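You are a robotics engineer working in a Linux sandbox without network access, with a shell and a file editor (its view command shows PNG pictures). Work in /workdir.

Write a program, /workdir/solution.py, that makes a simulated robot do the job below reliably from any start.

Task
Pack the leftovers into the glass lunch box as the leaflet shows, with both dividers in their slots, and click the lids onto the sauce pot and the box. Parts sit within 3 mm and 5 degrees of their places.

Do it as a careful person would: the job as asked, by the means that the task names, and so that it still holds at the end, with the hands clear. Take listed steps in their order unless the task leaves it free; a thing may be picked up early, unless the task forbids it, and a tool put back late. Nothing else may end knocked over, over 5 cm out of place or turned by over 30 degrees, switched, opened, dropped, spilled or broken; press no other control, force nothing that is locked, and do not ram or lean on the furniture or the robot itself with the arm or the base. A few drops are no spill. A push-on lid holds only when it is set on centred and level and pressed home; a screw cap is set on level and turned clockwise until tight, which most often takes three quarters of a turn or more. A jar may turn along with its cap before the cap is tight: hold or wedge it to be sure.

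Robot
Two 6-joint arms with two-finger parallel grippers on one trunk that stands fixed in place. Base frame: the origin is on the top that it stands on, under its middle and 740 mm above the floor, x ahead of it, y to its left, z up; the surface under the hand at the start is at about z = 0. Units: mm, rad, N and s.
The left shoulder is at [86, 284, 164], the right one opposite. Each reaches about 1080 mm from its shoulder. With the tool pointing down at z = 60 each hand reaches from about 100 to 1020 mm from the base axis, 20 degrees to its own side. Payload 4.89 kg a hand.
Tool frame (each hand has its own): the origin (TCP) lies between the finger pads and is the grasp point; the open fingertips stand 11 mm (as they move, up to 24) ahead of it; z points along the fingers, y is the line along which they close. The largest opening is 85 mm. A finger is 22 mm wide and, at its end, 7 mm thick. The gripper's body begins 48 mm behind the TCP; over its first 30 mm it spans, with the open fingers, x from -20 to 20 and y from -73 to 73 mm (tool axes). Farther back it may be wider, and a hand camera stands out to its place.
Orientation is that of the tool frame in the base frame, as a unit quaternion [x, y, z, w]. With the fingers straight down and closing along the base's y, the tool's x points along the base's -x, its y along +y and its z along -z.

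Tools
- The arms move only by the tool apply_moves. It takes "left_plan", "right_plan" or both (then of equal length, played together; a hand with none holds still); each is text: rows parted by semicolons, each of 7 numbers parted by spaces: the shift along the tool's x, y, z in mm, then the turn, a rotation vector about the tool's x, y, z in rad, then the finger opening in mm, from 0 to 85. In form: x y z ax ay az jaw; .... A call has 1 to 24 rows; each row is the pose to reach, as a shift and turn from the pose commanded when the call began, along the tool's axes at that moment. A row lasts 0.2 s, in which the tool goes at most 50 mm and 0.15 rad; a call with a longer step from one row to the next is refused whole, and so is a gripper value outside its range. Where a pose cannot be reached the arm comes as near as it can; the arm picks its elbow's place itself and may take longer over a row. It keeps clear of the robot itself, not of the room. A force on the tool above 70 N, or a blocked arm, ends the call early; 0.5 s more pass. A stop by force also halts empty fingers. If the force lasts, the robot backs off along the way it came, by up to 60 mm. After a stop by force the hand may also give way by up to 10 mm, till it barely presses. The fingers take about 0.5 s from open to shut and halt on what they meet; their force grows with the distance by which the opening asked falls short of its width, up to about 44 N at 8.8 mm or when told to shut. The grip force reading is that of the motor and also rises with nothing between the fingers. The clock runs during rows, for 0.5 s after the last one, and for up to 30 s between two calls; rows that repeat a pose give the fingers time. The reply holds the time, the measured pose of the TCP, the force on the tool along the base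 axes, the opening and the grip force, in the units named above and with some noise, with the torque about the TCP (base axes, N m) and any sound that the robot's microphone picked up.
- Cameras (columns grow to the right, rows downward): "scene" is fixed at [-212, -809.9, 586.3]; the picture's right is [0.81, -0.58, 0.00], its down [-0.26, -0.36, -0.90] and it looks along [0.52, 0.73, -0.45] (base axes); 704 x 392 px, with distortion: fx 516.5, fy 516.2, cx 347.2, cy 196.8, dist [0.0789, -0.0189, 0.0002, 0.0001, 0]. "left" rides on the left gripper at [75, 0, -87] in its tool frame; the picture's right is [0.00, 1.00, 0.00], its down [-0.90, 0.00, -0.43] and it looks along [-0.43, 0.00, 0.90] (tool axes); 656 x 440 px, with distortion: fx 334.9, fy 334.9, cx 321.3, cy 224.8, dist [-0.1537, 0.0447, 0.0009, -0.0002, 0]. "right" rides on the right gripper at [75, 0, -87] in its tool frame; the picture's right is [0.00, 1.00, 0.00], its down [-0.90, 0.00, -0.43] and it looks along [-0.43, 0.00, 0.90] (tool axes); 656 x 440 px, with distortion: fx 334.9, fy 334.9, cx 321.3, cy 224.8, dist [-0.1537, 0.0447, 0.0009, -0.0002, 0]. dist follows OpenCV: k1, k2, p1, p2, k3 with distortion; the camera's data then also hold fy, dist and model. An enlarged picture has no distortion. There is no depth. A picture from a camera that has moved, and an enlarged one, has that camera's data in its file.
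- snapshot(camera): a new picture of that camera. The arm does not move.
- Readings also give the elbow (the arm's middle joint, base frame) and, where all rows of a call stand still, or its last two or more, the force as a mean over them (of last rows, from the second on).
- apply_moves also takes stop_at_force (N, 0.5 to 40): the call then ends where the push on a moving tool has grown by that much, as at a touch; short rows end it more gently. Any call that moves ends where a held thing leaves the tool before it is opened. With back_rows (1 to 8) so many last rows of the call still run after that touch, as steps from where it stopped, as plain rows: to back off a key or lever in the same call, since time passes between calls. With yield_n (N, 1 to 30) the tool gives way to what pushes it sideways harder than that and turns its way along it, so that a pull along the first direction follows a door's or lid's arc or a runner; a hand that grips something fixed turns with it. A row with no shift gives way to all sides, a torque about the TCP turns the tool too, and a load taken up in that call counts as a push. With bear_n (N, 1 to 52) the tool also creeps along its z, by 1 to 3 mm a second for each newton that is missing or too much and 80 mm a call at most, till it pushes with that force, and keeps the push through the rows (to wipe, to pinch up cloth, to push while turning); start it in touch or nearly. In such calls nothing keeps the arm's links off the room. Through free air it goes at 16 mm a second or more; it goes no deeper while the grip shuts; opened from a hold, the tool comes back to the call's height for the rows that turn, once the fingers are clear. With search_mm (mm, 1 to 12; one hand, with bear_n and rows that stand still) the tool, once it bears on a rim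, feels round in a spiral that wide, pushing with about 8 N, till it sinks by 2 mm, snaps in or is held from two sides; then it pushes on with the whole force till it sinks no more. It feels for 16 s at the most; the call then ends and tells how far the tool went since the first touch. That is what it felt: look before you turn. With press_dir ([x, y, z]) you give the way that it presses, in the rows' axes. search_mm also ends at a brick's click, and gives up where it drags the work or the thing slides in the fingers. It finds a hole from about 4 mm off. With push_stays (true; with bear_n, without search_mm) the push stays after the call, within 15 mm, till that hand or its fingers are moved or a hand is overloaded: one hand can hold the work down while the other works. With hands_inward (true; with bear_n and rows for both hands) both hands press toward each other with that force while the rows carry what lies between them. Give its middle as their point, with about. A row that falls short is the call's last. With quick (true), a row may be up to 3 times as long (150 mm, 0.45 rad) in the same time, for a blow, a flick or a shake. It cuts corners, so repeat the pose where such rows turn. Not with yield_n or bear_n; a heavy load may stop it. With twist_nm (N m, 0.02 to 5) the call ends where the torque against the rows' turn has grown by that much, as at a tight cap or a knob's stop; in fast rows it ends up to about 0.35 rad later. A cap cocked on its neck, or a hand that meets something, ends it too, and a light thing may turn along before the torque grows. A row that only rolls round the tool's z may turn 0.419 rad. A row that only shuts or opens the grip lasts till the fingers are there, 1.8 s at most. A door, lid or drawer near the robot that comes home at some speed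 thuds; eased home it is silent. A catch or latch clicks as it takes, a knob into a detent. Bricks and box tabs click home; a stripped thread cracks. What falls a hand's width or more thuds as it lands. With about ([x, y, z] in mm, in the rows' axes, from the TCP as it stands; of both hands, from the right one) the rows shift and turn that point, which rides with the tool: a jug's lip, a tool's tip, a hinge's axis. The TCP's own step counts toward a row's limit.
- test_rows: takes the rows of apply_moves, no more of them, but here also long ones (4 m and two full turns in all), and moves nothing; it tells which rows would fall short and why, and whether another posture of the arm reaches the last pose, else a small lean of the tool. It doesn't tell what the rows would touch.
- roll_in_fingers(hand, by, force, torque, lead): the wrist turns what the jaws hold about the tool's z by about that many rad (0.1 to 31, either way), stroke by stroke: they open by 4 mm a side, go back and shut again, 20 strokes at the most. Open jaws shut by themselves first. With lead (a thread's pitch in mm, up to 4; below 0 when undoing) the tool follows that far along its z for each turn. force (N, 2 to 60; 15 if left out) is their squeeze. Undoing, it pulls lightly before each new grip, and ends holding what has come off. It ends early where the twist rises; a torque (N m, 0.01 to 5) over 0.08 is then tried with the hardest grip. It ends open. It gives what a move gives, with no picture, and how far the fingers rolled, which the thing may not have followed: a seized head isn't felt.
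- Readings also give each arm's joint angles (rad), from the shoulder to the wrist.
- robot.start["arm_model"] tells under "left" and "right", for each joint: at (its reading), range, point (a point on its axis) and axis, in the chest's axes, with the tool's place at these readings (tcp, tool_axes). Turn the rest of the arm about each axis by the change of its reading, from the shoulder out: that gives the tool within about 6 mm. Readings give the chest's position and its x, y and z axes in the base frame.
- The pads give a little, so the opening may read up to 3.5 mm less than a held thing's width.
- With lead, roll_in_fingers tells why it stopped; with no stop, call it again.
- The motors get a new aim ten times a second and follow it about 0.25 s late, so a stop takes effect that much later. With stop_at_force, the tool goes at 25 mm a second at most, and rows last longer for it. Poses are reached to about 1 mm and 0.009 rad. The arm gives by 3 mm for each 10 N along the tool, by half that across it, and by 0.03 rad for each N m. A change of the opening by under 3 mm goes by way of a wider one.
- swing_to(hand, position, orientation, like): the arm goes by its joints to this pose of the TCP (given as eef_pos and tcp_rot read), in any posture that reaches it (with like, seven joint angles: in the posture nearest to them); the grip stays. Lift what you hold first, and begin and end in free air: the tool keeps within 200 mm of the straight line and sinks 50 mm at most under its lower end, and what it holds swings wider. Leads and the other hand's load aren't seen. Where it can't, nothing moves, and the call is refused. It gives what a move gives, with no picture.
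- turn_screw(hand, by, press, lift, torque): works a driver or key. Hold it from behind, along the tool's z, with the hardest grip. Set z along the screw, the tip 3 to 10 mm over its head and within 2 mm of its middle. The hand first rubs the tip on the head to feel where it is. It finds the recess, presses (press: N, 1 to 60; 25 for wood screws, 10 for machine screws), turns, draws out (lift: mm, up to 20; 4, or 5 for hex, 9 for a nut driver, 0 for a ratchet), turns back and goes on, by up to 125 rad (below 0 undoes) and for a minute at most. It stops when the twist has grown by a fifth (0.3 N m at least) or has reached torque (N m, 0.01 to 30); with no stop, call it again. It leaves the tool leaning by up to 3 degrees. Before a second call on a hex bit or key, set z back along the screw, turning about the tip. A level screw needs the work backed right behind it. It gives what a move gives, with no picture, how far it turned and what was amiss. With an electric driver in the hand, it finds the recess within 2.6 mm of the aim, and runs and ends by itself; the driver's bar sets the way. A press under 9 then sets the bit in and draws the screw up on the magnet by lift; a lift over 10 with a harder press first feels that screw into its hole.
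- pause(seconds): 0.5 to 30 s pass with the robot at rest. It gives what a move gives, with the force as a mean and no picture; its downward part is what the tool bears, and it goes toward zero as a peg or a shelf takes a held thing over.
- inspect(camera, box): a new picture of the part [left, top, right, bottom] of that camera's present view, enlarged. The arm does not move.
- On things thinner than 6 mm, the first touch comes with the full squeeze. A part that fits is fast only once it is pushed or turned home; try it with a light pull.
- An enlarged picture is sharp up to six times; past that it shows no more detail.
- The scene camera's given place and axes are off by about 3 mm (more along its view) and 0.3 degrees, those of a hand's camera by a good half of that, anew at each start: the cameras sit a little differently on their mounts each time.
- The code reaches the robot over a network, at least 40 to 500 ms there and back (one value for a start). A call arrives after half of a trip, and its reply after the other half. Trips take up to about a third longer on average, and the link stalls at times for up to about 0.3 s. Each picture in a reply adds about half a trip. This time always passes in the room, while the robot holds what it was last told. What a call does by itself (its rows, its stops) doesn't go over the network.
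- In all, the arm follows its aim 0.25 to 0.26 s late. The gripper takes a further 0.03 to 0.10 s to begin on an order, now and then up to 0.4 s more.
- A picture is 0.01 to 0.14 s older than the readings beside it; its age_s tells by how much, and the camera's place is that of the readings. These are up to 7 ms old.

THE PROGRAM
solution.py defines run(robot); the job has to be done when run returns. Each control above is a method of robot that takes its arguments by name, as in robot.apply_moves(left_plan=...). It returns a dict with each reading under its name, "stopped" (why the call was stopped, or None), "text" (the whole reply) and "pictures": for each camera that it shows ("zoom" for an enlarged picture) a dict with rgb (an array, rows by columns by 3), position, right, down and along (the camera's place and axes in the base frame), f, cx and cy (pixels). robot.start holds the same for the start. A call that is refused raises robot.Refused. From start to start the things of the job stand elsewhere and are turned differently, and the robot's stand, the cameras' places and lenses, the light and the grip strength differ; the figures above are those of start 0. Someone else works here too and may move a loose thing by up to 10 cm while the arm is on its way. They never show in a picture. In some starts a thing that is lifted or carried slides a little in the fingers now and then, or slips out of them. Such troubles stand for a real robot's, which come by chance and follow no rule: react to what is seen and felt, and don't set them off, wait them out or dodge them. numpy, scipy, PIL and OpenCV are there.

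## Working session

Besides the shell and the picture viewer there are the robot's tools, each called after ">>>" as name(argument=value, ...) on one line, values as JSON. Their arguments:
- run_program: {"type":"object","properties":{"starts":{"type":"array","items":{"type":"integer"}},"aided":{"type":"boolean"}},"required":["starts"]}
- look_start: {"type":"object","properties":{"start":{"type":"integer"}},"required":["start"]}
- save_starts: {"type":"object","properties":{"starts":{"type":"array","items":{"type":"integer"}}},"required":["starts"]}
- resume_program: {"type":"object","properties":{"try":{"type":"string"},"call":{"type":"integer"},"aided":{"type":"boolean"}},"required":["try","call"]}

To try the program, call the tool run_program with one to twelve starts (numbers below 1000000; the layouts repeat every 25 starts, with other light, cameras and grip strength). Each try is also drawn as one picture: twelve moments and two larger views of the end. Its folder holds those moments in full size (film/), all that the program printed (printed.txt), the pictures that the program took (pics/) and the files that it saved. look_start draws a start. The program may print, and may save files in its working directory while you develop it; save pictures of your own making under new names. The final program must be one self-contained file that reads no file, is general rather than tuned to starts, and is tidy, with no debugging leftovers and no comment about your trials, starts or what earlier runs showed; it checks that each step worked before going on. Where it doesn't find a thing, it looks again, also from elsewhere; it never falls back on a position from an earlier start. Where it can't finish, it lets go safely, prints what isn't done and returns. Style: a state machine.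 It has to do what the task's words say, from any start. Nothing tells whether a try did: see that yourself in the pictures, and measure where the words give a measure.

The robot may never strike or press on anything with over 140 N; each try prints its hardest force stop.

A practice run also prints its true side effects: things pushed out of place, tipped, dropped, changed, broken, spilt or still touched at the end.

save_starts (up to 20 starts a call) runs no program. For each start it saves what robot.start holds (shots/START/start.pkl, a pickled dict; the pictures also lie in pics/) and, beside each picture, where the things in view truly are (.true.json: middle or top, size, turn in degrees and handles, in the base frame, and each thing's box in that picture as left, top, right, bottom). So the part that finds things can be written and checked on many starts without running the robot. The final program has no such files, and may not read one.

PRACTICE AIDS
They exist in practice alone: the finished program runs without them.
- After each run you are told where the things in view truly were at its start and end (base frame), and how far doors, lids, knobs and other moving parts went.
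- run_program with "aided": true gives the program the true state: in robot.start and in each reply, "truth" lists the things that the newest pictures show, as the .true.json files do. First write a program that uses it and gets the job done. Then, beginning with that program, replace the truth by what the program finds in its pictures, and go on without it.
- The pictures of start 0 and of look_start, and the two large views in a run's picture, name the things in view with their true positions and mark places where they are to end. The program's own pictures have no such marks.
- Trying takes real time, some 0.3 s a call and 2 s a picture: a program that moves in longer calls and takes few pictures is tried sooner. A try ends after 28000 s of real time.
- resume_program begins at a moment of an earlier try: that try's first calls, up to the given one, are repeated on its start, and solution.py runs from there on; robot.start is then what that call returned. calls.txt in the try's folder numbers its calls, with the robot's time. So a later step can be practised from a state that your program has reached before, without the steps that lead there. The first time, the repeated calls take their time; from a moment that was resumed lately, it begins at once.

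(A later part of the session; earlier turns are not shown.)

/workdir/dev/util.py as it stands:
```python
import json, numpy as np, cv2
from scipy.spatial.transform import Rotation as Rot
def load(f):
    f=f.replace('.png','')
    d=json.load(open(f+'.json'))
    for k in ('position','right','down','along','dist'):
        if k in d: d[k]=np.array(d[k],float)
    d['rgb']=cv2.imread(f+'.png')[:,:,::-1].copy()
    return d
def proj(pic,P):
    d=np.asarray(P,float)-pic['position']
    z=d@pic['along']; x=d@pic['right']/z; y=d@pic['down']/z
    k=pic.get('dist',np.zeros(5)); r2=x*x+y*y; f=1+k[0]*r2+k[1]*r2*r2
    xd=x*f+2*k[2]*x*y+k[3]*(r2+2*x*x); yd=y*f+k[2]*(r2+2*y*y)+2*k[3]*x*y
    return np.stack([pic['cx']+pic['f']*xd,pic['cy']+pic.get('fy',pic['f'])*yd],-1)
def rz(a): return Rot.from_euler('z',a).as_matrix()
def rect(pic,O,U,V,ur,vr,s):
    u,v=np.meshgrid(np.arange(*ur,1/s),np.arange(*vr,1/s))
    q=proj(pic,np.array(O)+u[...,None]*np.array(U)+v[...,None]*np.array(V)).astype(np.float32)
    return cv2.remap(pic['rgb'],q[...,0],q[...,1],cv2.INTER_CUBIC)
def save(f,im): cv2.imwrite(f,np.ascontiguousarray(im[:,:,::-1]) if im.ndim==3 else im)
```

```bash
cd /workdir && grep "STATE\|TROUBLE\|SEAT\|LEFT\|NOTE\|SLID" runs/038_start69/log.txt | awk '$1>=80' | cut -c1-130 | grep -v "CHOOSE\|SET_IN\|CARRY\|CHECK"; awk '$1>=76 && $1<=83' runs/038_start69/log.txt | cut -c1-200
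```

```text
 81 TROUBLE the divider met something on its way in
 81 STATE RECOVER divider 136.0
 98 SEAT divider seen [-0.4 0.5 0. ] TRUE [-0.6 0.3 0.5] yaw 0.0 tilt 0
 98 STATE PICK meatball 154.8
113 STATE SET_ASIDE meatball 180.7
114 TROUBLE stopped in row 9 (left hand): the held thing left the tool; the commanded pose is now the measured one
114 STATE RECOVER meatball 183.5
115 STATE SURVEY meatball 184.9
131 STATE STUDY meatball 203.9
143 STATE PICK meatball 235.9
169 SEAT meatball seen [-1.2 11.9 0. ] TRUE [ 0.3 11.3 0. ] yaw 24.0 tilt 0
169 STATE NUDGE meatball 279.1
182 SEAT meatball seen [0.5 3.9 0. ] TRUE [1.7 3.4 0. ] yaw 23.0 tilt 0
182 STATE NUDGE meatball 296.1
195 SEAT meatball seen [ 0.2 -1.5 0. ] TRUE [ 1.6 -1.7 0. ] yaw 26.0 tilt 0
195 STATE STUDY meatball 313.3
207 STATE PICK meatball 333.8
231 SEAT meatball seen [ 0.2 -11.5 0. ] TRUE [ 0.9 -11.8 0. ] yaw -4.0 tilt 0
231 STATE NUDGE meatball 376.0
244 SEAT meatball seen [-0.6 -5.4 0. ] TRUE [-0.1 -5.9 0. ] yaw 0.0 tilt 0
244 STATE NUDGE meatball 393.2
257 SEAT meatball seen [ 0.3 -0.3 0. ] TRUE [ 1.2 -1.6 0. ] yaw -3.0 tilt 0
257 STATE STUDY meatball 410.2
269 STATE PICK meatball 431.2
298 SEAT meatball seen [-1.6 1.2 0. ] TRUE [0.3 0.1 0. ] yaw 49.0 tilt 73
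298 STATE ADJUST meatball 491.3
298 NOTE adjust 37 8 [-62.8 -0.2 22.8] -137
311 TROUBLE the fingers missed the meatball
311 STATE RECOVER meatball 509.5
312 STATE SURVEY meatball 511.7
331 SEAT meatball seen [-0.9 0.7 0. ] TRUE [1.3 0.3 0. ] yaw 50.0 tilt 73
331 STATE PICK cornbread 542.2
345 STATE SET_ASIDE cornbread 563.6
350 STATE PICK cornbread 574.8
367 SLID [ 0.221 -0.181 3.918 -0. 0.001 -0. ]
382 SEAT cornbread seen [ 0.2 0.3 -0. ] TRUE [ 0. -0. 0.] yaw 0.0 tilt 0
382 STATE PICK sauce pot 617.7
406 SEAT sauce pot seen [-0. -0.5 0. ] TRUE [-0.3 -0.1 0. ] yaw -15.0 tilt 0
406 STATE PICK pot lid 648.0
430 STATE CLICK pot lid 680.6
437 SEAT pot lid seen [-0.1 -1.1 0. ] TRUE [-0.1 -1.1 1. ] yaw -90.0 tilt 0
437 STATE REVIEW box lid 689.9
439 SEAT meatball seen [ 0.7 -1.6 0. ] TRUE [ 2.1 -1.8 0. ] yaw 26.0 tilt 0
439 SEAT meatball seen [ 0.5 -0.4 0. ] TRUE [ 1.1 -0.5 0. ] yaw -2.0 tilt 0
439 SEAT meatball seen [-1.2 0.8 0. ] TRUE [ 1.5 -0.7 0. ] yaw 50.0 tilt 73
441 SEAT cornbread seen [-1.1 0.2 0. ] TRUE [ 0. -0. 0.] yaw 0.0 tilt 0
441 SEAT pot lid seen [ 0.1 -1.1 0. ] TRUE [-0.1 -1.1 1. ] yaw -90.0 tilt 0
441 STATE PICK box lid 693.6
463 STATE CLICK box lid 725.0
468 SEAT box lid seen [-0. 0. -1.] TRUE [ 0. -0. 0.5] yaw 0.0 tilt 0
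468 STATE FINISH None 733.0
 76 mv r 128.3 2 [352.8, -126.0, 119.5] F [0.0, -0.8, 1.0] g 4.1 39.1
 77 mv r 129.3 2 [352.8, -126.0, 119.6] F [0.4, 0.0, 0.1] g 4.1 38.7
 78 mv r 130.3 2 [351.9, -126.9, 119.3] F [-1.0, 0.3, -0.9] g 4.1 38.8
 79 mv r 131.3 2 [352.9, -125.7, 118.9] F [0.1, 0.1, 0.5] g 4.1 38.6
 79 STATE SET_IN divider 131.3
 80 mv r 133.3 7 [352.2, -125.8, 107.5] F [0.2, -0.2, -1.0] g 4.1 38.6 stop_at_force=4
 81 mv r 136.0 9 [352.8, -125.3, 66.0] F [0.3, -0.2, 0.4] g 4.1 38.5 stop_at_force=9 stopped in row 9 (right hand): the force on the tool changed by as much as was asked; the
 81 touch at [0.6 0.5 5.6]
 81 TROUBLE the divider met something on its way in
 81 STATE RECOVER divider 136.0
 82 mv r 138.0 7 [351.7, -125.2, 128.9] F [-0.5, -0.5, -0.2] g 4.1 38.6
```

```bash
cd /workdir && ls runs/038_start70/pics | sed -n 1,200p | grep png | tr '\n' ' '; sed -n 117,122p runs/038_start70/calls.txt | cut -c1-150; grep -n "MEATBALL *=" -A6 src/*.py | head -30
```

```text
000_left.png 000_right.png 000_scene.png 007_left.png 009_left.png 012_left.png 014_left.png 016_right.png 019_right.png 021_right.png 023_right.png 029_left.png 031_left.png 034_left.png 039_right.png 042_right.png 044_right.png 051_left.png 053_left.png 067_left.png 068_zoom.png 081_left.png 085_left.png 087_left.png 097_left.png 098_zoom.png 110_left.png 114_left.png 116_left.png 118_left.png 122_left.png 124_left.png 126_left.png 129_left.png 131_right.png 133_right.png 135_right.png 138_right.png 143_left.png 145_left.png 147_left.png 149_left.png 152_left.png 154_left.png 156_right.png 158_right.png 160_right.png 163_right.png 168_left.png 170_left.png 172_left.png 174_left.png 178_left.png 180_left.png 182_left.png 184_left.png 186_right.png 188_right.png 191_right.png 193_right.png 198_left.png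 200_left.png 202_left.png 204_left.png 206_left.png 208_left.png 211_right.png 213_right.png 215_right.png 217_right.png 222_left.png 224_left.png 232_left.png 243_left.png 253_left.png 263_left.png 278_left.png 293_left.png 307_left.png 310_left.png 312_left.png 326_left.png 339_left.png 353_left.png 365_left.png 369_left.png 371_left.png 383_left.png 398_left.png 415_left.png 418_left.png 420_left.png 430_left.png 431_zoom.png 441_left.png 444_left.png 446_left.png 456_left.png 457_zoom.png 472_left.png 117 213.6 s test_rows
118 216.3 s apply_moves
119 216.5 s snapshot
120 218.3 s apply_moves
121 218.5 s snapshot
122 221.9 s apply_moves
src/1_geometry.py:251:MEATBALL = Kind("meatball", Colour.BROWN,
src/1_geometry.py-252-                [discs(*[(16.5 * np.cos(a), 15.7 * np.sin(a)) for a in np.linspace(-80, 80, 9) * DEG])],
src/1_geometry.py-253-                [Sphere(np.eye(4), (16.8, 16.8, 16), 16.8)], 16, is_round=True)
src/1_geometry.py-254-POT = Kind("sauce pot", Colour.RED, [discs((20.3, 12), (20.3, 12.2))], [Solid(np.eye(4), (22, 22, 18), 22)], 18,
src/1_geometry.py-255-           is_round=True, window=discs((20.2, 18.2)))
src/1_geometry.py-256-POT_LID = Kind("pot lid", Colour.RED, [slab(25, 25, 25, (-5.5, 5.5), (0.8, 0.8))],
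src/1_geometry.py-257-               [Solid(np.eye(4), (25, 25, 5.5), 25)], 5.5, is_round=True)
```

```bash
cd /workdir && cat src/2_vision.py
```

```text
# ---------------------------------------------------------------------------------------------- seeing

TABLE_X, TABLE_Y = np.arange(-30, 720, 5), np.arange(-555, 720, 5)
HUES = {Colour.GLASS: (135, 205, 0.042), Colour.TEAL: (150, 188, 0.2), Colour.RED: (-25, 13, 0.1),
        Colour.BROWN: (13, 40, 0.17), Colour.WOOD: (40, 78, 0.2), Colour.YELLOW: (45, 78, 0.48)}
TINTS = {Colour.GLASS: (-1, 0.6, 0.4), Colour.TEAL: (-1, 0.6, 0.4), Colour.RED: (1, -1.4, 0.4),
         Colour.YELLOW: (0.7, 0.3, -1), Colour.BROWN: (1, -0.4, -0.6)}
COOL, WARM = (Colour.GLASS, Colour.TEAL), (Colour.RED, Colour.YELLOW, Colour.BROWN, Colour.WOOD)
ROUGHNESS = {MEATBALL: 1.0, CORNBREAD: 0.5}


class Eye:
    """What is learnt about a hand's camera: how it sits on its mount and how it renders the plain table."""

    def __init__(self):
        self.offset, self.cast = np.eye(4), np.ones(3, np.float32)

    def balance(self, views):
        spots = np.array(list(itertools.product(range(150, 500, 8), range(-400, 400, 8), [0])), float)
        samples = np.concatenate([view.sample(view.rgb, spots)[view.sample(view.clear, spots) > 0] for view in views])
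        shades = np.log((samples + 4) / (samples[:, 1:2] + 4))
        middle = np.median(shades, axis=0)
        for reach in (0.06, 0.04, 0.04):
            middle = np.median(shades[length(shades - middle) < reach], axis=0)
        self.cast = np.exp(middle).astype(np.float32)


class View:
    """One picture freed of its lens distortion. screens are the parts of the robot that may hide things in it."""

    def __init__(self, picture, eye, screens):
        self.eye, self.screens, self.focal = eye, screens, picture["f"]
        axes = np.column_stack([picture["right"], picture["down"], picture["along"]])
        self.mount = frame(picture["position"], Rotation.from_matrix(axes).as_matrix())
        border = np.array([48, 32]) * ("dist" in picture)
        column, row = picture["cx"] - 0.5, picture["cy"] - 0.5
        self.centre = (column, row) + border
        lens = np.array([[self.focal, 0, column], [0, picture.get("fy", self.focal), row], [0, 0, 1]])
        ideal = np.array([[self.focal, 0, self.centre[0]], [0, self.focal, self.centre[1]], [0, 0, 1]])
        raw = np.asarray(picture["rgb"], np.float32)
        size = tuple(int(side) for side in raw.shape[1::-1] + 2 * border)
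        warp = cv2.initUndistortRectifyMap(lens, np.asarray(picture.get("dist", np.zeros(5)), float), None, ideal,
                                           size, cv2.CV_32FC1)
        self.rgb = cv2.GaussianBlur(cv2.remap(raw, *warp, cv2.INTER_LINEAR), (0, 0), 0.7)
        inside = cv2.remap(np.ones(raw.shape[:2], np.uint8), *warp, cv2.INTER_NEAREST)
        self.clear = cv2.erode(inside, np.ones((7, 7), np.uint8), borderValue=0)
        for solid in screens:
            self.blank(self.clear, solid.skin(60), 6)
        self.unclaimed, self.slack = self.clear.copy(), 0.25

    @property
    def pose(self):
        return self.mount @ self.eye.offset

    def depth(self, points):
        return (points - self.pose[:3, 3]) @ self.pose[:3, 2]

    def project(self, points):
        seen = (points - self.pose[:3, 3]) @ self.pose[:3, :3]
        return self.centre + self.focal * seen[..., :2] / np.maximum(seen[..., 2:], 1)

    def sample(self, image, points):
        """The image's pixels at points in the room; the border's pixels for points out of view."""
        pixels = np.clip(self.project(points) + 0.5, 0, np.array(image.shape[1::-1]) - 1).astype(int)
        return image[pixels[..., 1], pixels[..., 0]]

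    def blank(self, mask, points, margin):
        points = points[self.depth(points) > 20]
        if len(points) > 2:
            outline = cv2.convexHull(np.round(self.project(points)).astype(np.int32))
            cv2.fillConvexPoly(mask, outline, 0)
            cv2.polylines(mask, [outline], True, 0, 2 * margin)

    def claim(self, thing):
        """Marks the pixels of a thing as explained, so that nothing else is found in them."""
        if thing.kind is LEAFLET:
            self.blank(self.unclaimed, thing.solids()[0].skin(60), 2)
            return
        unlike = self.unclaimed & np.isin(self.colours, WARM if thing.kind.colour in COOL else Colour.TEAL)
        self.blank(self.unclaimed, mapped(thing.pose, thing.kind.hulls[0]), 2)
        self.unclaimed |= unlike

    def colours(self):
        """Each pixel's colour, told by its hue, which glare leaves as it is."""
        rgb = self.rgb / self.eye.cast
        rgb = np.where(np.ptp(rgb, axis=2, keepdims=True) < 16, cv2.blur(rgb, (3, 3)), rgb)
        hue = (np.arctan2(rgb[..., 1] - rgb[..., 2], rgb[..., 0] - rgb[..., 1]) / DEG + 90) % 360 - 90
        value = rgb.max(2)
        strength = np.ptp(rgb, axis=2) / (value + 8)
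        colours = np.full(hue.shape, Colour.PLAIN, np.uint8)
        colours[(value < 0.3 * np.percentile(value[self.clear > 0], 80)) | (strength > 0.2)] = Colour.OTHER
        for colour, (lowest, highest, least) in HUES.items():
            colours[(hue > lowest) & (hue <= highest) & (strength > least)] = colour
        return colours

    def evidence(self, colour):
        """Per pixel: 1 for that colour, -1 for background, near 0 for what might hide it."""
        weights = np.full(len(Colour), -0.1, np.float32)
        weights[[Colour.PLAIN, Colour.GLASS]] = -1
        weights[colour] = 1
        return cv2.blur(weights[self.colours], (3, 3)) * self.unclaimed


def silhouettes(view, kind, pose):
    """The convex outlines that bound a thing's colour in a view: corner pixels, corners in the room, side normals."""
    outlines = []
    for part in [kind.hulls[0]] + ([] if kind.window is None else [kind.window]):
        points = mapped(pose, part)
        pixels = view.project(points)
        order = cv2.convexHull(pixels.astype(np.float32), returnPoints=False)[:, 0]
        sides = np.roll(pixels[order], -1, axis=0) - pixels[order]
        outlines.append((pixels[order], points[order], unit(sides[:, ::-1] * (1, -1))))
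    return outlines


def beyond(outlines, pixels):
    """How many pixels each point lies outside the outlines."""
    return np.max([(pixels @ normals.T - np.sum(corners * normals, 1)).max(1) for corners, _, normals in outlines], 0)


class Trace:
    """The edge points of a thing that a view shows within reach of where a pose puts them."""

    def __init__(self, view, kind, pose, reach, screens):
        self.view, self.kind, self.pixels, self.weights, self.expected = view, kind, np.zeros((0, 2)), 1, 0
        self.scale = view.depth(pose[:3, 3]) / view.focal
        if view.depth(mapped(pose, kind.hulls[0])).min() < 20 or not np.any(kind.in_sight(pose, view.pose[:3, 3])):
            return
        outlines = silhouettes(view, kind, pose)
        points, normals = (np.concatenate(part) for part in zip(*map(self.stations, outlines)))
        keep = (view.sample(view.clear, points) > 0) & (beyond(outlines, view.project(points)) < 0.2)
        for solid in [*view.screens, *screens]:
            keep &= ~solid.hides(view.pose[:3, 3], points, 0.5)
        if keep.any():
            self.scan(view.project(points[keep]), normals[keep], min(max(reach / self.scale, 2.5), 80))

    @staticmethod
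    def stations(outline):
        corners, points, normals = outline
        ends = np.concatenate([[0], np.cumsum(length(np.roll(corners, -1, axis=0) - corners))])
        count = int(np.clip(ends[-1] / 2, 24, 240))
        place = np.interp((np.arange(count) + 0.5) / count * ends[-1], ends, np.arange(len(ends)))
        side = np.minimum(place.astype(int), len(corners) - 1)
        return points[side] + (np.roll(points, -1, axis=0) - points)[side] * (place - side)[:, None], normals[side]

    def scan(self, starts, normals, reach):
        view, colour = self.view, self.kind.colour
        steps = np.arange(-round(2 * reach) - 8, round(2 * reach) + 9) / 2
        lines = (starts[:, None] + normals[:, None] * steps[:, None]).astype(np.float32)
        aside = normals[:, None, ::-1].astype(np.float32) * np.float32((1, -1))

        def along(image):
            image = image.astype(np.float32)
            return np.mean([cv2.remap(image, lines + k * aside, None, cv2.INTER_LINEAR) for k in (-1, 0, 1)], 0)

        rgb = along(view.rgb) / view.eye.cast
        tint = rgb @ TINTS[colour]
        strength = ndimage.uniform_filter1d(tint / (rgb.max(2) + 8), 3)
        member = along(np.isin(view.colours, COOL if colour in COOL else colour))
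        inner = ndimage.maximum_filter1d(strength * (member > 0.6), 9, origin=4)
        outer = ndimage.minimum_filter1d(strength, 9, origin=-4)
        slope = -ndimage.gaussian_filter1d(strength, 1.2, order=1)
        peak = (slope >= np.roll(slope, 1, 1)) & (slope > np.roll(slope, -1, 1)) & (np.abs(steps) <= reach)
        ends = (inner - outer > (0.035 if colour is Colour.GLASS else 0.08)) & (outer < 0.6 * inner)
        merit = slope * (peak & ends & (along(view.clear) > 0.99)) * np.exp(-0.5 * (steps / reach) ** 2)
        rows = np.flatnonzero(merit.max(1) > 0)
        best = merit[rows].argmax(1)
        across = tint[rows[:, None], best[:, None] + np.arange(-3, 6)]
        filled = (across - across[:, -1:]) / np.maximum(across[:, :1] - across[:, -1:], 1)
        offsets = steps[best] - 1.9 + np.clip(filled, 0, 1).sum(1) / 2
        self.pixels = starts[rows] + normals[rows] * offsets[:, None]
        self.weights = 0.5 / np.sqrt(1 + np.sum(normals[rows] @ normals[rows].T > 0.9, axis=1) / 8)
        bare = along(view.colours == colour)[:, np.abs(steps + 2.5) <= 0.5].min(1) < 0.3
        bare[rows] = False
        self.expected = len(rows) + np.count_nonzero(bare)

    def misfit(self, pose):
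        """Distances of the edge points from the outline, in units of their usual scatter."""
        if not len(self.pixels):
            return np.zeros(0)
        scatter = np.hypot(0.4, max(ROUGHNESS.get(self.kind, 0), self.view.slack) / self.scale)
        return beyond(silhouettes(self.view, self.kind, pose), self.pixels) / scatter

    def residuals(self, pose):
        """The points along one side err together, so they share their weight."""
        return self.weights * tempered(self.misfit(pose))


def tempered(misfit):
    """Residuals whose squares sum to a loss that allows for outliers."""
    return 2 * np.sign(misfit) * np.sqrt(np.log1p(misfit ** 2 / 4))


def refine(kind, guess, views, doubt, screens=(), axes=np.eye(3), reach=10):
    """Fits a thing's outline to the views. doubt holds the spreads of its shifts and turns along the axes.

    Returns the pose and the share of the visible outline that agrees with it, or None if too little is visible.
    """
    doubt = np.asarray(doubt, float)
    basis = np.diag(doubt)[doubt > 0]
    change = np.zeros(len(basis))

    def pose_at(values):
        return displaced(guess, values @ basis, axes)

    for span in (reach, reach / 2, 2.5, 2):
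        traces = [Trace(view, kind, pose_at(change), span + ROUGHNESS.get(kind, 0), screens) for view in views]
        if sum(trace.expected for trace in traces) < 16:
            return guess, None

        def residuals(values):
            pose = pose_at(values)
            return np.concatenate([tempered(values), *(trace.residuals(pose) for trace in traces)])

        change = least_squares(residuals, change, method="lm", max_nfev=100, xtol=1e-4, ftol=1e-4).x
    agreeing = sum(np.count_nonzero(np.abs(trace.misfit(pose_at(change))) < 2.5) for trace in traces)
    return pose_at(change), agreeing / sum(trace.expected for trace in traces)


class Search:
    """Looks for the pose in which a kind of thing covers most of its colour in the views.

    It looks all over the table, or within reach of a pose.
    """

    def __init__(self, kind, views, around=np.eye(4), reach=np.inf):
        self.kind, self.views, self.around, self.reach = kind, views, around, reach
        self.maps = [view.evidence(kind.colour) for view in views]
        self.dice = np.random.default_rng(0)

    def cover(self, poses):
        """For each pose, the areas of its silhouettes that fall on its colour and on background."""
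        points, normals = self.kind.patches
        points, normals = mapped(poses, points), normals @ np.swapaxes(poses[:, :3, :3], 1, 2)
        hit, miss = np.zeros((2, len(poses)))
        for view, evidence in zip(self.views, self.maps):
            if view.sample(view.clear, points[::8, ::8]).any():
                depth = np.maximum(view.depth(points), 20)
                facing = np.abs(np.einsum("nmd,nmd->nm", normals, points - view.pose[:3, 3]))
                facing *= self.kind.in_sight(poses, view.pose[:3, 3])
                votes = view.sample(evidence, points) * facing / depth ** 3 * depth.mean() ** 2 / 2
                hit, miss = hit + np.maximum(votes, 0).sum(1), miss - np.minimum(votes, 0).sum(1)
        return hit, miss

    def seeds(self, count=5):
        """The places where the views agree best on the colour."""
        points, normals = self.kind.patches
        middle = points.mean(0)
        grid = np.stack(np.meshgrid(TABLE_X, TABLE_Y, [self.kind.rest + middle[2]], indexing="ij"), -1)[:, :, 0]
        votes = sum(np.maximum(view.sample(evidence, grid), -0.2) for view, evidence in zip(self.views, self.maps))
        votes = ndimage.gaussian_filter(np.maximum(votes, 0), np.sqrt(length(normals).sum()) / 40)
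        votes[length(grid - self.around[:3, 3]) > self.reach] = 0
        peaks = np.argwhere((votes == ndimage.maximum_filter(votes, 7)) & (votes > 0.1))
        peaks = sorted(map(tuple, peaks), key=lambda peak: -votes[peak])[:count]
        return [frame(grid[peak] - middle) for peak in peaks]

    def anneal(self, poses, spread, rounds):
        spread = np.asarray(spread, float)
        for _ in range(rounds):
            hit, miss = self.cover(poses)
            elite = poses[np.argsort(miss - hit)[:16]]
            spread = spread * 0.08 ** (1 / rounds)
            offspring = displaced(np.repeat(elite, 8, axis=0), self.dice.normal(size=(8 * len(elite), 6)) * spread)
            poses = np.concatenate([elite, offspring])
        return poses[0]

    def scattered(self, pose, spread, count):
        return displaced(pose, self.dice.uniform(-1, 1, (count, 6)) * spread)

    def candidates(self, any_way_up):
        size = self.kind.radius
        for seed in self.seeds():
            if self.kind is LEAFLET:
                yield self.anneal(self.scattered(seed, (25, 180, 0, 0, 0, 0.2), 600), (10, 15, 0, 0, 0, 0.06), 8)
                continue
            rise = 3 * (any_way_up or self.kind in (MEATBALL, CORNBREAD))
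            for stance in STANCES[:1 + any_way_up]:
                racked = self.kind is DIVIDER and stance is STANCES[0]
                start = shift(*seed[:2, 3], BOX_FLOOR * racked - self.kind.underside(stance)) @ stance
                yield self.anneal(self.scattered(start, (size / 4 + 12 * any_way_up,) * 2 + (0, 0, 0, np.pi), 400),
                                  (size / 6, size / 6, rise, 0, 0, 0.2), 8)
            if any_way_up:
                poses = self.scattered(shift(z=15) @ seed, (size / 2, size / 2, 35, 0, 0, 0), 2000)
                poses[:, :3, :3] = Rotation.random(len(poses), self.dice).as_matrix()
                yield self.anneal(poses, (size / 5, size / 5, size / 4, 0.3, 0.3, 0.3), 20)

    def best(self, any_way_up=False):
        """The most convincing poses, best first."""
        typical = length(self.kind.patches[1]).sum() / 4
        rated = []
        for pose in self.candidates(any_way_up):
            (hit,), (miss,) = self.cover(pose[None])
            if hit > 0.5 * typical and hit > 2 * miss:
                rated.append((hit - miss, pose))
            log('   cand', self.kind.name, pose[:3, 3].round(), round(hit / typical, 2), round(miss / typical, 2), level=2)  #D
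        rated.sort(key=lambda entry: -entry[0])
        return [pose for merit, pose in rated if merit > 0.8 * rated[0][0]]


def is_flipped(lid, views):
    """Whether the pot lid's hollow side, whose shade changes toward the rim, is where that pose has its top."""
    face = mapped(lid @ turn("z", np.arange(0, 360, 10) * DEG), [(out, 0, 0) for out in range(11, 24, 2)])
    vote = 0
    for view in views:
        facing = unit(view.pose[:3, 3] - lid[:3, 3]) @ lid[:3, 2]
        points = face + np.sign(facing) * POT_LID.rest * lid[:3, 2]
        if abs(facing) > 0.3 and np.mean(view.sample(view.colours, points) == Colour.RED) > 0.8:
            shade = np.log(view.sample(view.rgb[..., 0], points) + 4)
            vote += facing * (np.abs(np.diff(shade)).sum(1).mean() - 0.33)
    return vote > 0


def table_map(view, image, height, xs, ys):
    """An image of a view laid onto a level plane, with the mask of where that is valid."""
    grid = np.stack(np.meshgrid(xs, ys, [height], indexing="ij"), -1)[:, :, 0]
    pixels = view.project(grid).astype(np.float32)
    valid = cv2.erode(view.sample(view.unclaimed, grid), np.ones((5, 5), np.uint8))
    return cv2.remap(image, pixels, None, cv2.INTER_LINEAR), valid


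def find_plate(views):
    """The plate is as pale as the table, so it is found by the circle of its rim."""
    xs, ys = np.arange(-60, 760, 2.), np.arange(-600, 760, 2.)
    around = np.stack(np.meshgrid(*[np.arange(-112, 113, 2.)] * 2, indexing="ij"), -1)
    rim = np.exp(-0.5 * ((length(around) - 105) / 1.5) ** 2)
    rim = rim / rim.sum() * np.exp(2j * heading(around))
    edges, seen = 0, 0
    for view in views:
        shade, valid = table_map(view, np.log(view.rgb[..., 1] + 4), 2 * PLATE.rest, xs, ys)
        slope = np.gradient(shade, axis=0) + 1j * np.gradient(shade, axis=1)
        edges, seen = edges + valid * slope ** 2 / (np.abs(slope) ** 2 + 0.02 ** 2), seen + valid
    edges = edges / np.maximum(seen, 2)
    votes = cv2.filter2D(edges.real, -1, rim.real) + cv2.filter2D(edges.imag, -1, rim.imag)
    row, column = np.unravel_index(votes.argmax(), votes.shape)
    log('   plate', votes.max().round(2), level=2)  #D
    return shift(xs[row], ys[column], PLATE.rest) if votes.max() > 0.3 else None


def find_wall(views, facing, extent):
    """The wall behind the table's edge in a direction, found by the dark seam along that edge."""
    outward, sideways = np.arange(480, 900, 2.), np.arange(*extent, 4.)
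    best, wall = 0.01, None
    for yaw in facing + np.arange(-6, 6.1, 0.5) * DEG:
        grid = mapped(turn("z", yaw), np.stack(np.meshgrid(outward, sideways, [0], indexing="ij"), -1)[:, :, 0])
        fall, seen = 0, 0
        for view in views:
            shade = np.log(view.sample(view.rgb[..., 2], grid) + 4)
            valid = cv2.erode(view.sample(view.unclaimed, grid), np.ones((7, 1), np.uint8))
            fall = fall + (valid * np.clip(-ndimage.gaussian_filter1d(shade, 1, axis=0, order=1), -0.04, 0.04)).sum(1)
            seen = seen + valid.sum(1)
        fall = fall / np.maximum(seen, 100)
        if fall.max() > best:
            best, wall = fall.max(), turn("z", yaw) @ shift(outward[fall.argmax()])
    log('   wall', round(best, 3), wall is not None and (length(wall[:3, 3]), heading(wall[:3, 0]) / DEG), level=2)  #D
    return None if wall is None else Solid(wall @ shift(200), (200, 2000, 2000))


def calibrate(eyes, box_pose, views, screens):
    """Finds how the cameras sit on their mounts, and where the box is, from views of it from several sides."""
    spread = np.array([1.4, 1.4, 2.8, 0.0025, 0.0025, 0.0025])
    values = np.zeros(3 + 6 * len(eyes))

    def adopt(values):
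        for eye, error in zip(eyes, values[3:].reshape(-1, 6)):
            eye.offset = twist(error * spread)
        return displaced(box_pose, np.array([5 * values[0], 5 * values[1], 0, 0, 0, 0.05 * values[2]]))

    for reach in (8, 3, 2):
        traces = [Trace(view, BOX, adopt(values), reach, screens) for view in views]

        def residuals(values):
            pose = adopt(values)
            return np.concatenate([values, *(trace.residuals(pose) for trace in traces)])

        values = least_squares(residuals, values, method="lm", max_nfev=200, xtol=1e-4, ftol=1e-5).x
    return adopt(values)
```

```bash
cd /workdir && python3 -c "
from PIL import Image
ims=[Image.open(f'runs/038_start70/pics/{n}_left.png') for n in (114,143,145,224)]
W=Image.new('RGB',(1312,880))
for i,m in enumerate(ims): W.paste(m,((i%2)*656,(i//2)*440))
W.save('pics/s70.png')"
```

```text
(no output)
```

View /workdir/pics/s70.png

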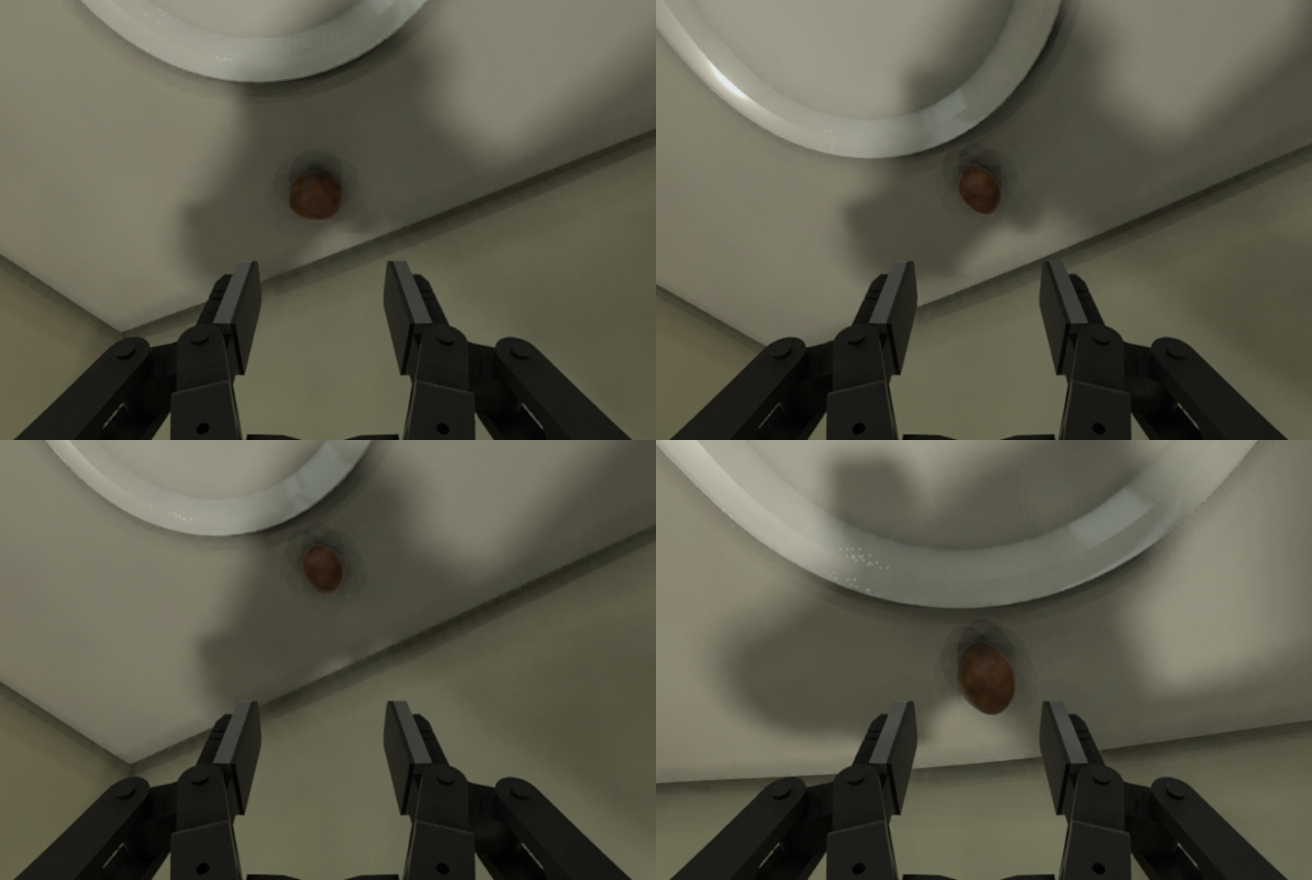

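```bash
cd /workdir && sed -n 1,215p src/4_scene.py
```

```text
# ---------------------------------------------------------------------------------------------- the table and the plan

BAY, SLOT, BALL_PITCH, BALL_LANDING = 62.5, 31, 38.5, 25
CARRY_HEIGHT, HOVER = BOX_RIM + 12, 100
PUSH_REACH, PUSH_HEIGHT, ASTRIDE, BALL_TO_WALL = 27.4, 16.5, 26, (29.5, 21.5)
AGREEMENT = 0.6


class Part(Thing):
    """A thing to be packed. place is where the leaflet wants it and seat where it was last seen, in the box's frame."""

    def __init__(self, kind, x, y=0, bottom=BOX_FLOOR):
        super().__init__(kind)
        self.place, self.seat = shift(x, y, bottom + kind.rest - BOX.rest), None
        self.packed = self.clicked = False
        self.corrections = self.regrips = 0

    def nearest_place(self):
        """The nearest of the poses that count as its place."""
        if self.kind.is_round:
            return frame(self.place[:3, 3], level(self.seat, 0)[:3, :3])
        return max(self.place @ self.kind.twins, key=lambda twin: np.sum(twin[:3, :3] * self.seat[:3, :3]))

    def error(self):
        """How far, and at what angle, it sits from its place."""
        return length(untwist(inverse(self.seat) @ self.nearest_place()).reshape(2, 3))


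class Scene:
    """What is known about the things on the table."""

    def __init__(self):
        self.leaflet, self.plate, self.block, self.box = (Thing(kind) for kind in (LEAFLET, PLATE, BLOCK, BOX))
        self.dividers = [Part(DIVIDER, x) for x in (-SLOT, SLOT)]
        self.meatballs = [Part(MEATBALL, -BAY, y) for y in (-BALL_PITCH, BALL_PITCH, 0)]
        self.cornbread, self.pot = Part(CORNBREAD, 0), Part(POT, BAY)
        self.pot_lid, self.box_lid = Part(POT_LID, BAY, bottom=34.5), Part(BOX_LID, 0, bottom=49)
        self.parts = [*self.dividers, *self.meatballs, self.cornbread, self.pot, self.pot_lid, self.box_lid]
        self.things = [self.leaflet, self.plate, self.block, self.box, *self.parts]
        self.walls = {}

    def solids(self, *without):
        return [solid for thing in self.things if thing not in without for solid in thing.solids()]

    def obstacles(self, *without):
        return self.solids(*without) + STAND + list(self.walls.values())

    @staticmethod
    def stands_on(thing, pose):
        return thing.pose is not None and thing.solids()[0].distance(np.array([*pose[:2, 3], 2])) < 0

    def support(self, pose):
        """The height of the surface under a pose."""
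        for thing, height in ((self.box, BOX_FLOOR), (self.plate, PLATE_WELL), (self.block, BOX_FLOOR)):
            if self.stands_on(thing, pose):
                return height
        return 0

    def put(self, thing, pose):
        thing.pose = pose
        if thing is self.box:
            for part in self.parts:
                if part.seat is not None:
                    part.pose = pose @ part.seat

    def track(self, thing, views, doubt=(5, 5, 0, 0, 0, 0.1), reach=10):
        """Updates a thing's pose if the views show it about where it was. Returns whether, or None if it is hidden."""
        doubt = np.multiply(doubt, (1, 1, 1, 1, 1, not thing.kind.is_round or abs(thing.pose[2, 2]) < 0.9))
        pose, agreement = refine(thing.kind, thing.pose, views, doubt, self.solids(thing), reach=reach)
        log_fit('track', thing.kind, pose, agreement)  #D
        if agreement is None:
            return None
        if agreement > AGREEMENT:
            self.put(thing, pose)
        return bool(agreement > AGREEMENT)

    def survey(self, views):
        """Finds everything anew, big things first, since their pixels might pass for smaller ones."""
        for view in views:
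            view.unclaimed = view.clear.copy()
        for part in self.parts:
            if not part.packed:
                part.pose = part.seat = None
        for thing in [self.leaflet, self.box_lid, self.box, *(part for part in self.parts if part.packed),
                      *self.dividers, self.cornbread, self.block, self.pot_lid, self.pot, *self.meatballs]:
            if thing is self.dividers[0] and not any(divider.packed or divider.fallen for divider in self.dividers):
                self.find_full_block(views)
            elif thing.pose is None or thing not in self.parts:
                self.locate(thing, views)
            if thing.pose is not None and thing is not self.box:
                for view in views:
                    view.claim(thing)
        plate = find_plate(views)
        self.plate.pose = self.plate.pose if plate is None else plate
        for name, facing, extent in (("left", 90 * DEG, (-650, -150)), ("far", 0, (-500, 500))):
            wall = find_wall(views, facing, extent)
            if wall:
                self.walls[name] = wall
        for part in self.parts:
            if part.pose is not None and not part.packed and not part.fallen:
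                part.pose = level(part.pose, self.support(part.pose) + part.kind.rest)
                self.track(part, views, reach=6)
                self.note_seat(part)
        for t in self.things: t.pose is not None and log_fit('survey', t.kind, t.pose)  #D

    def locate(self, thing, views):
        """Searches the views for a thing, near its last pose if it has one."""
        near = () if thing.pose is None else (thing.pose, 140)
        for pose in Search(thing.kind, views, *near).best(thing.fallen)[:1]:
            if thing is self.box:
                pose = refine(BOX, self.way_round(pose), views, (5, 5, 0, 0, 0, 0.1), self.solids(thing))[0]
            if not near or apart(pose, thing.pose) > 6:
                self.put(thing, pose)

    def way_round(self, box_pose):
        """The box's ends are alike. The meatballs get the left one unless it is cramped, and then keep it."""
        twins = box_pose @ BOX.twins
        if self.box.pose is not None:
            return twins[np.argmax(twins[:, :3, 0] @ self.box.pose[:3, 0])]
        ends = mapped(twins, [(-160, 0, 70)])
        return twins[np.argmax(room(ends, 0, STAND + self.leaflet.solids()) + ends[:, 0, 1] / 50)]

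    def note_seat(self, part):
        """Notes whether the part stands in the box as it will in the end, be it at another place."""
        seat = inverse(self.box.pose) @ part.pose
        upright = tilt(seat) < 5 * DEG and abs(seat[2, 3] - part.place[2, 3]) < 3
        part.seat = seat if upright and self.stands_on(self.box, part.pose) else None

    def examine(self, part, views, spot, reach):
        """Finds how a fallen part lies, from views all round a spot. Returns whether they show it."""
        kind, part.pose = part.kind, None
        for thing, view in itertools.product(self.things, views):
            if thing.pose is not None and thing not in (self.box, self.plate):
                view.claim(thing)
        doubt = (4, 4, 4, *np.multiply(0.1 * (kind is not MEATBALL), (1, 1, not kind.is_round)))
        guesses = Search(kind, views, spot, reach).best(True)[:4]
        fits = [refine(kind, frame(pose[:3, 3]) if kind is MEATBALL else pose, views, doubt, self.solids(),
                       pose[:3, :3], 7) for pose in guesses]
        for f in fits: log_fit('study', kind, *f)  #D
        pose, agreement = max(fits, key=lambda fit: fit[1] or 0, default=(None, None))
        if not agreement or agreement < AGREEMENT:
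            return False
        if is_flipped(pose, views) if kind is POT_LID else pose[2, 2] < 0 and kind is not POT:
            pose = pose @ shift(z=kind.hulls[0][:, 2].min() + kind.hulls[0][:, 2].max()) @ HALF_TURNS[1]
        part.pose = self.settled(kind, pose)
        self.note_seat(part)
        return True

    def settled(self, kind, pose):
        """The pose made level and set on the surface below it, if it is nearly so."""
        axis = max([*pose[:3, :3].T, *-pose[:3, :3].T], key=lambda axis: axis[2])
        levelled = displaced(pose, np.array([0, 0, 0, *np.cross(axis, UP)]))
        height = kind.underside(levelled) - self.support(pose)
        return raised(levelled, -height) if kind.radius * length(axis[:2]) < 2 and abs(height) < 2.5 else pose

    def find_full_block(self, views):
        for pose in Search(FULL_BLOCK, views).best()[:1]:
            self.block.pose = pose
            for divider, x in zip(self.dividers, (RACK_SLOT, -RACK_SLOT)):
                divider.pose = level(pose @ shift(x), BOX_FLOOR + DIVIDER.rest)


Hold = collections.namedtuple("Hold", "tool width opening cost")
Grasp = collections.namedtuple("Grasp", "arm twin hold cost")
Push = collections.namedtuple("Push", "opening entry start end clear")


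def holds(part):
    """The ways to hold a part, cheapest first; tool is the tool's pose in the part's frame."""
    kind, found = part.kind, []

    def add(point, yaw, width, depth, pitches=(0,), cost=0, stance=np.eye(4), edge=0):
        for pitch, (spare, extra) in itertools.product(pitches, ((16, 0), (6, 30))):
            reach = shift(edge * np.sign(pitch), 0, depth - fingertip(width))
            tool = stance @ frame(point) @ pointing_down(yaw * DEG, pitch * DEG) @ reach
            found.append(Hold(tool, width, min(width + spare, 85), cost + extra + 1.5 * abs(pitch)))

    leans, steep = (0, 15, -15, 30, -30, 45, -45), (60, -60, 75, -75, 90, -90)
    tipped = bool(tilt(part.pose) > 30 * DEG)
    if kind is DIVIDER:
        for along in (0, 25, -25):
            add((0, along, 12.5), 90, 4, 14, cost=abs(along))
            add((0, along, 12.5), 90, 4, 8, leans[:5], 15 + abs(along))
        slope = 90 * DEG - tilt(part.pose)
        for along, pitch, side in itertools.product((44, -44, 28, -28), (0, 25, -25), (1, -1)):
            if abs(slope) < 45 * DEG:
                low = 11 * abs(np.sin(pitch * DEG)) - 1.3 - 24.5 * abs(np.sin(slope))
                add((0, along, low), 90, round(49 * np.cos(slope) + 4 * abs(np.sin(slope))), 0, [pitch],
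                    100 - abs(along), turn("y", 90 * DEG + side * slope))
    elif kind is MEATBALL:
        add((0, 0, 0), 0, 33, 6.5 if part.place[1, 3] else 3, leans)
        for aside in (4.5, -4.5):
            add((aside, 0, 0), 0, 33, 4.5, leans[:3], 35)
        add((0, 0, 0), 0, 33, 1, leans[:3], 200)
    elif kind is CORNBREAD:
        add((0, 0, 8), 0, 76, 6, leans)
        add((0, 0, 4), 90, 40, 8, leans, cost=20)
        if tipped:
            add((0, 0, 0), 0, 76, 8, steep)
            add((0, 0, 8), 90, 34, 6, cost=50, stance=STANCES[1])
    elif kind is POT:
        add((0, 0, 8), 0, 43, 6.4, leans + steep * tipped)
    elif kind is POT_LID:
        add((0, 0, -3.2), 0, 50, 0)
        add((0, 0, 0), 0, 50, 0, leans[1:], edge=6)
        if tipped:
            add((0, 0, -3.2), 0, 50, 0, stance=HALF_TURNS[1])
            add((0, 0, 0), 0, 50, 0, leans[1:], stance=HALF_TURNS[1], edge=6)
            add((0, 0, 0), 0, 50, 9, steep)
            add((0, 0, 13), 90, 11, 0, cost=100, stance=STANCES[1])
    else:
        for along in (0, 18, -18):
            add((along, 0, 13.5), 0, 14, 9.5, leans[:5], 3 * abs(along))
    return sorted(found, key=lambda hold: hold.cost)
```

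```bash
cd /workdir && cat dev/rep.py; ls dev; grep -l "meatball.*truetilt [1-9][0-9]" runs/*/log.txt | while read f; do echo $f $(grep -c "meatball.*truetilt [1-9][0-9]" $f) $(grep -o "meatball.*truetilt [1-9][0-9]*" $f | awk '{print $NF}' | sort -n | uniq -c | awk '$2>9{printf "%s(%s) ",$2,$1}'); done
```

```text
import sys,glob,json,time,pickle; sys.path.insert(0,'/workdir/dev')
import util, sol as S
from sol import *
KINDS={k.name:k for k in (BOX,BOX_LID,DIVIDER,CORNBREAD,MEATBALL,POT,POT_LID,BLOCK,PLATE,LEAFLET)}
def looks(d):
    out=[]; f=open(d+'/looks.pkl','rb'); fs=sorted((x for x in glob.glob(d+'/pics/*.png') if '/000_' not in x),key=lambda x:int(x.split('/')[-1].split('_')[0]))
    while True:
        try: out.append(pickle.load(f))
        except EOFError: break
    for L,x in zip(out,fs[-len(out):] if len(fs)>len(out) else fs): L['file']=x
    return out
def view(L,eye=None):
    if eye is None: eye=Eye(); eye.offset=L['offset']; eye.cast=L['cast']
    p=dict(L['pic']); p['rgb']=cv2.imread(L['file'])[:,:,::-1]
    return View(p,eye,[Solid(*s) for s in L['screens']])
def truth_things(Ls):
    T={}
    for L in Ls:
        for t in L['truth']: T[t['name'],tuple(t['centre'])]=t
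    inv={v:k for k,v in TRUE_NAMES.items()}; out=[]
    for t in T.values():
        k=KINDS.get(inv.get(t['name'],t['name']))
        if k is None: continue
        th=Thing(k); th.pose=frame(t['centre'])@turn('z',(t['yaw']+90*(k is LEAFLET))*DEG)
        if k is LEAFLET: th.pose[2,3]=0
        elif k.rest%1: th.pose[2,3]-=.5
        out.append(th)
    return out
def overlay(v,kind,pose,tr=None,size=330,pad=14):
    o=silhouettes(v,kind,pose); c=o[0][0]; lo=c.min(0)-pad; hi=c.max(0)+pad; sc=size/(hi-lo).max(); mid=(lo+hi)/2
    M=np.array([[sc,0,size/2-sc*mid[0]],[0,sc,size/2-sc*mid[1]]]); im=cv2.warpAffine(np.clip(v.rgb*1.25,0,255),M,(size,size),flags=cv2.INTER_LINEAR).astype(np.uint8)
    for c,_,_ in o: cv2.polylines(im,[np.round((c*sc+M[:,2])*16).astype(np.int32)],True,(255,255,0),1,cv2.LINE_AA,4)
    if tr is not None:
        for p in tr.pixels: cv2.circle(im,tuple(int(x) for x in np.round((p*sc+M[:,2])*16)),16,(255,0,255),-1,cv2.LINE_AA,4)
    return im
def grid(ims,cols,f='/workdir/pics/a.png'):
    ims=list(ims)+[0*ims[0]]*(-len(ims)%cols); util.save(f,np.vstack([np.hstack(ims[i:i+cols]) for i in range(0,len(ims),cols)]))

def things_of(L):
    th=[]
    for name,pose in L['things']:
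        t=Thing(KINDS[name]); t.pose=pose; th.append(t)
    return th
ballgrip.py
balls.py
base0.py
base1.py
build.py
e1.py
e2.py
e3.py
e4.py
e5.py
e6.py
e7.py
e8.py
ed.py
err.py
lag.py
leaf.py
lg.sh
mont.py
nud.py
rep.py
sol.py
sol_023.py
sol_old.py
st2.py
stat.py
sum.py
t1.py
t10.py
t11.py
t2.py
t3.py
t4.py
t5.py
t6.py
t7.py
t8.py
t9.py
u1.py
u2.py
u3.py
u4.py
u5.py
u6.py
u7.py
u8.py
u9.py
unused.py
util.py
v1.py
v2.py
v3.py
v4.py
v5.py
v6.py
v7.py
v8.py
v9.py
w1.py
w2.py
w3.py
w4.py
w5.py
w6.py
w7.py
w8.py
w9.py
x1.py
runs/016_start0/log.txt 5 73(5)
runs/016_start10/log.txt 9 141(9)
runs/016_start2/log.txt 10 33(1) 39(9)
runs/016_start9/log.txt 8 39(8)
runs/018_start1/log.txt 88 39(88)
runs/018_start2/log.txt 19 107(19)
runs/018_start3/log.txt 10 39(1) 180(9)
runs/018_start5/log.txt 88 107(88)
runs/022_start36/log.txt 14 39(6) 73(8)
runs/022_start38/log.txt 10 73(9) 75(1)
runs/022_start53/log.txt 4 39(4)
runs/023_start56/log.txt 19 39(19)
runs/023_start64/log.txt 10 107(10)
runs/027_start56/log.txt 9 73(2) 141(7)
runs/027_start77/log.txt 11 73(10) 82(1)
runs/028_start86/log.txt 2 39(1) 40(1)
runs/029_start81/log.txt 13 107(13)
runs/030_start101/log.txt 10 107(10)
runs/031_start130/log.txt 6 39(6)
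runs/031_start87/log.txt 18 39(18)
runs/032_start139/log.txt 5 39(5)
runs/032_start151/log.txt 15 106(1) 107(14)
runs/032_start152/log.txt 4 39(4)
runs/035_start24/log.txt 15 73(15)
runs/038_start66/log.txt 8 39(8)
runs/038_start69/log.txt 11 73(11)
runs/038_start70/log.txt 27 48(1) 107(26)
```

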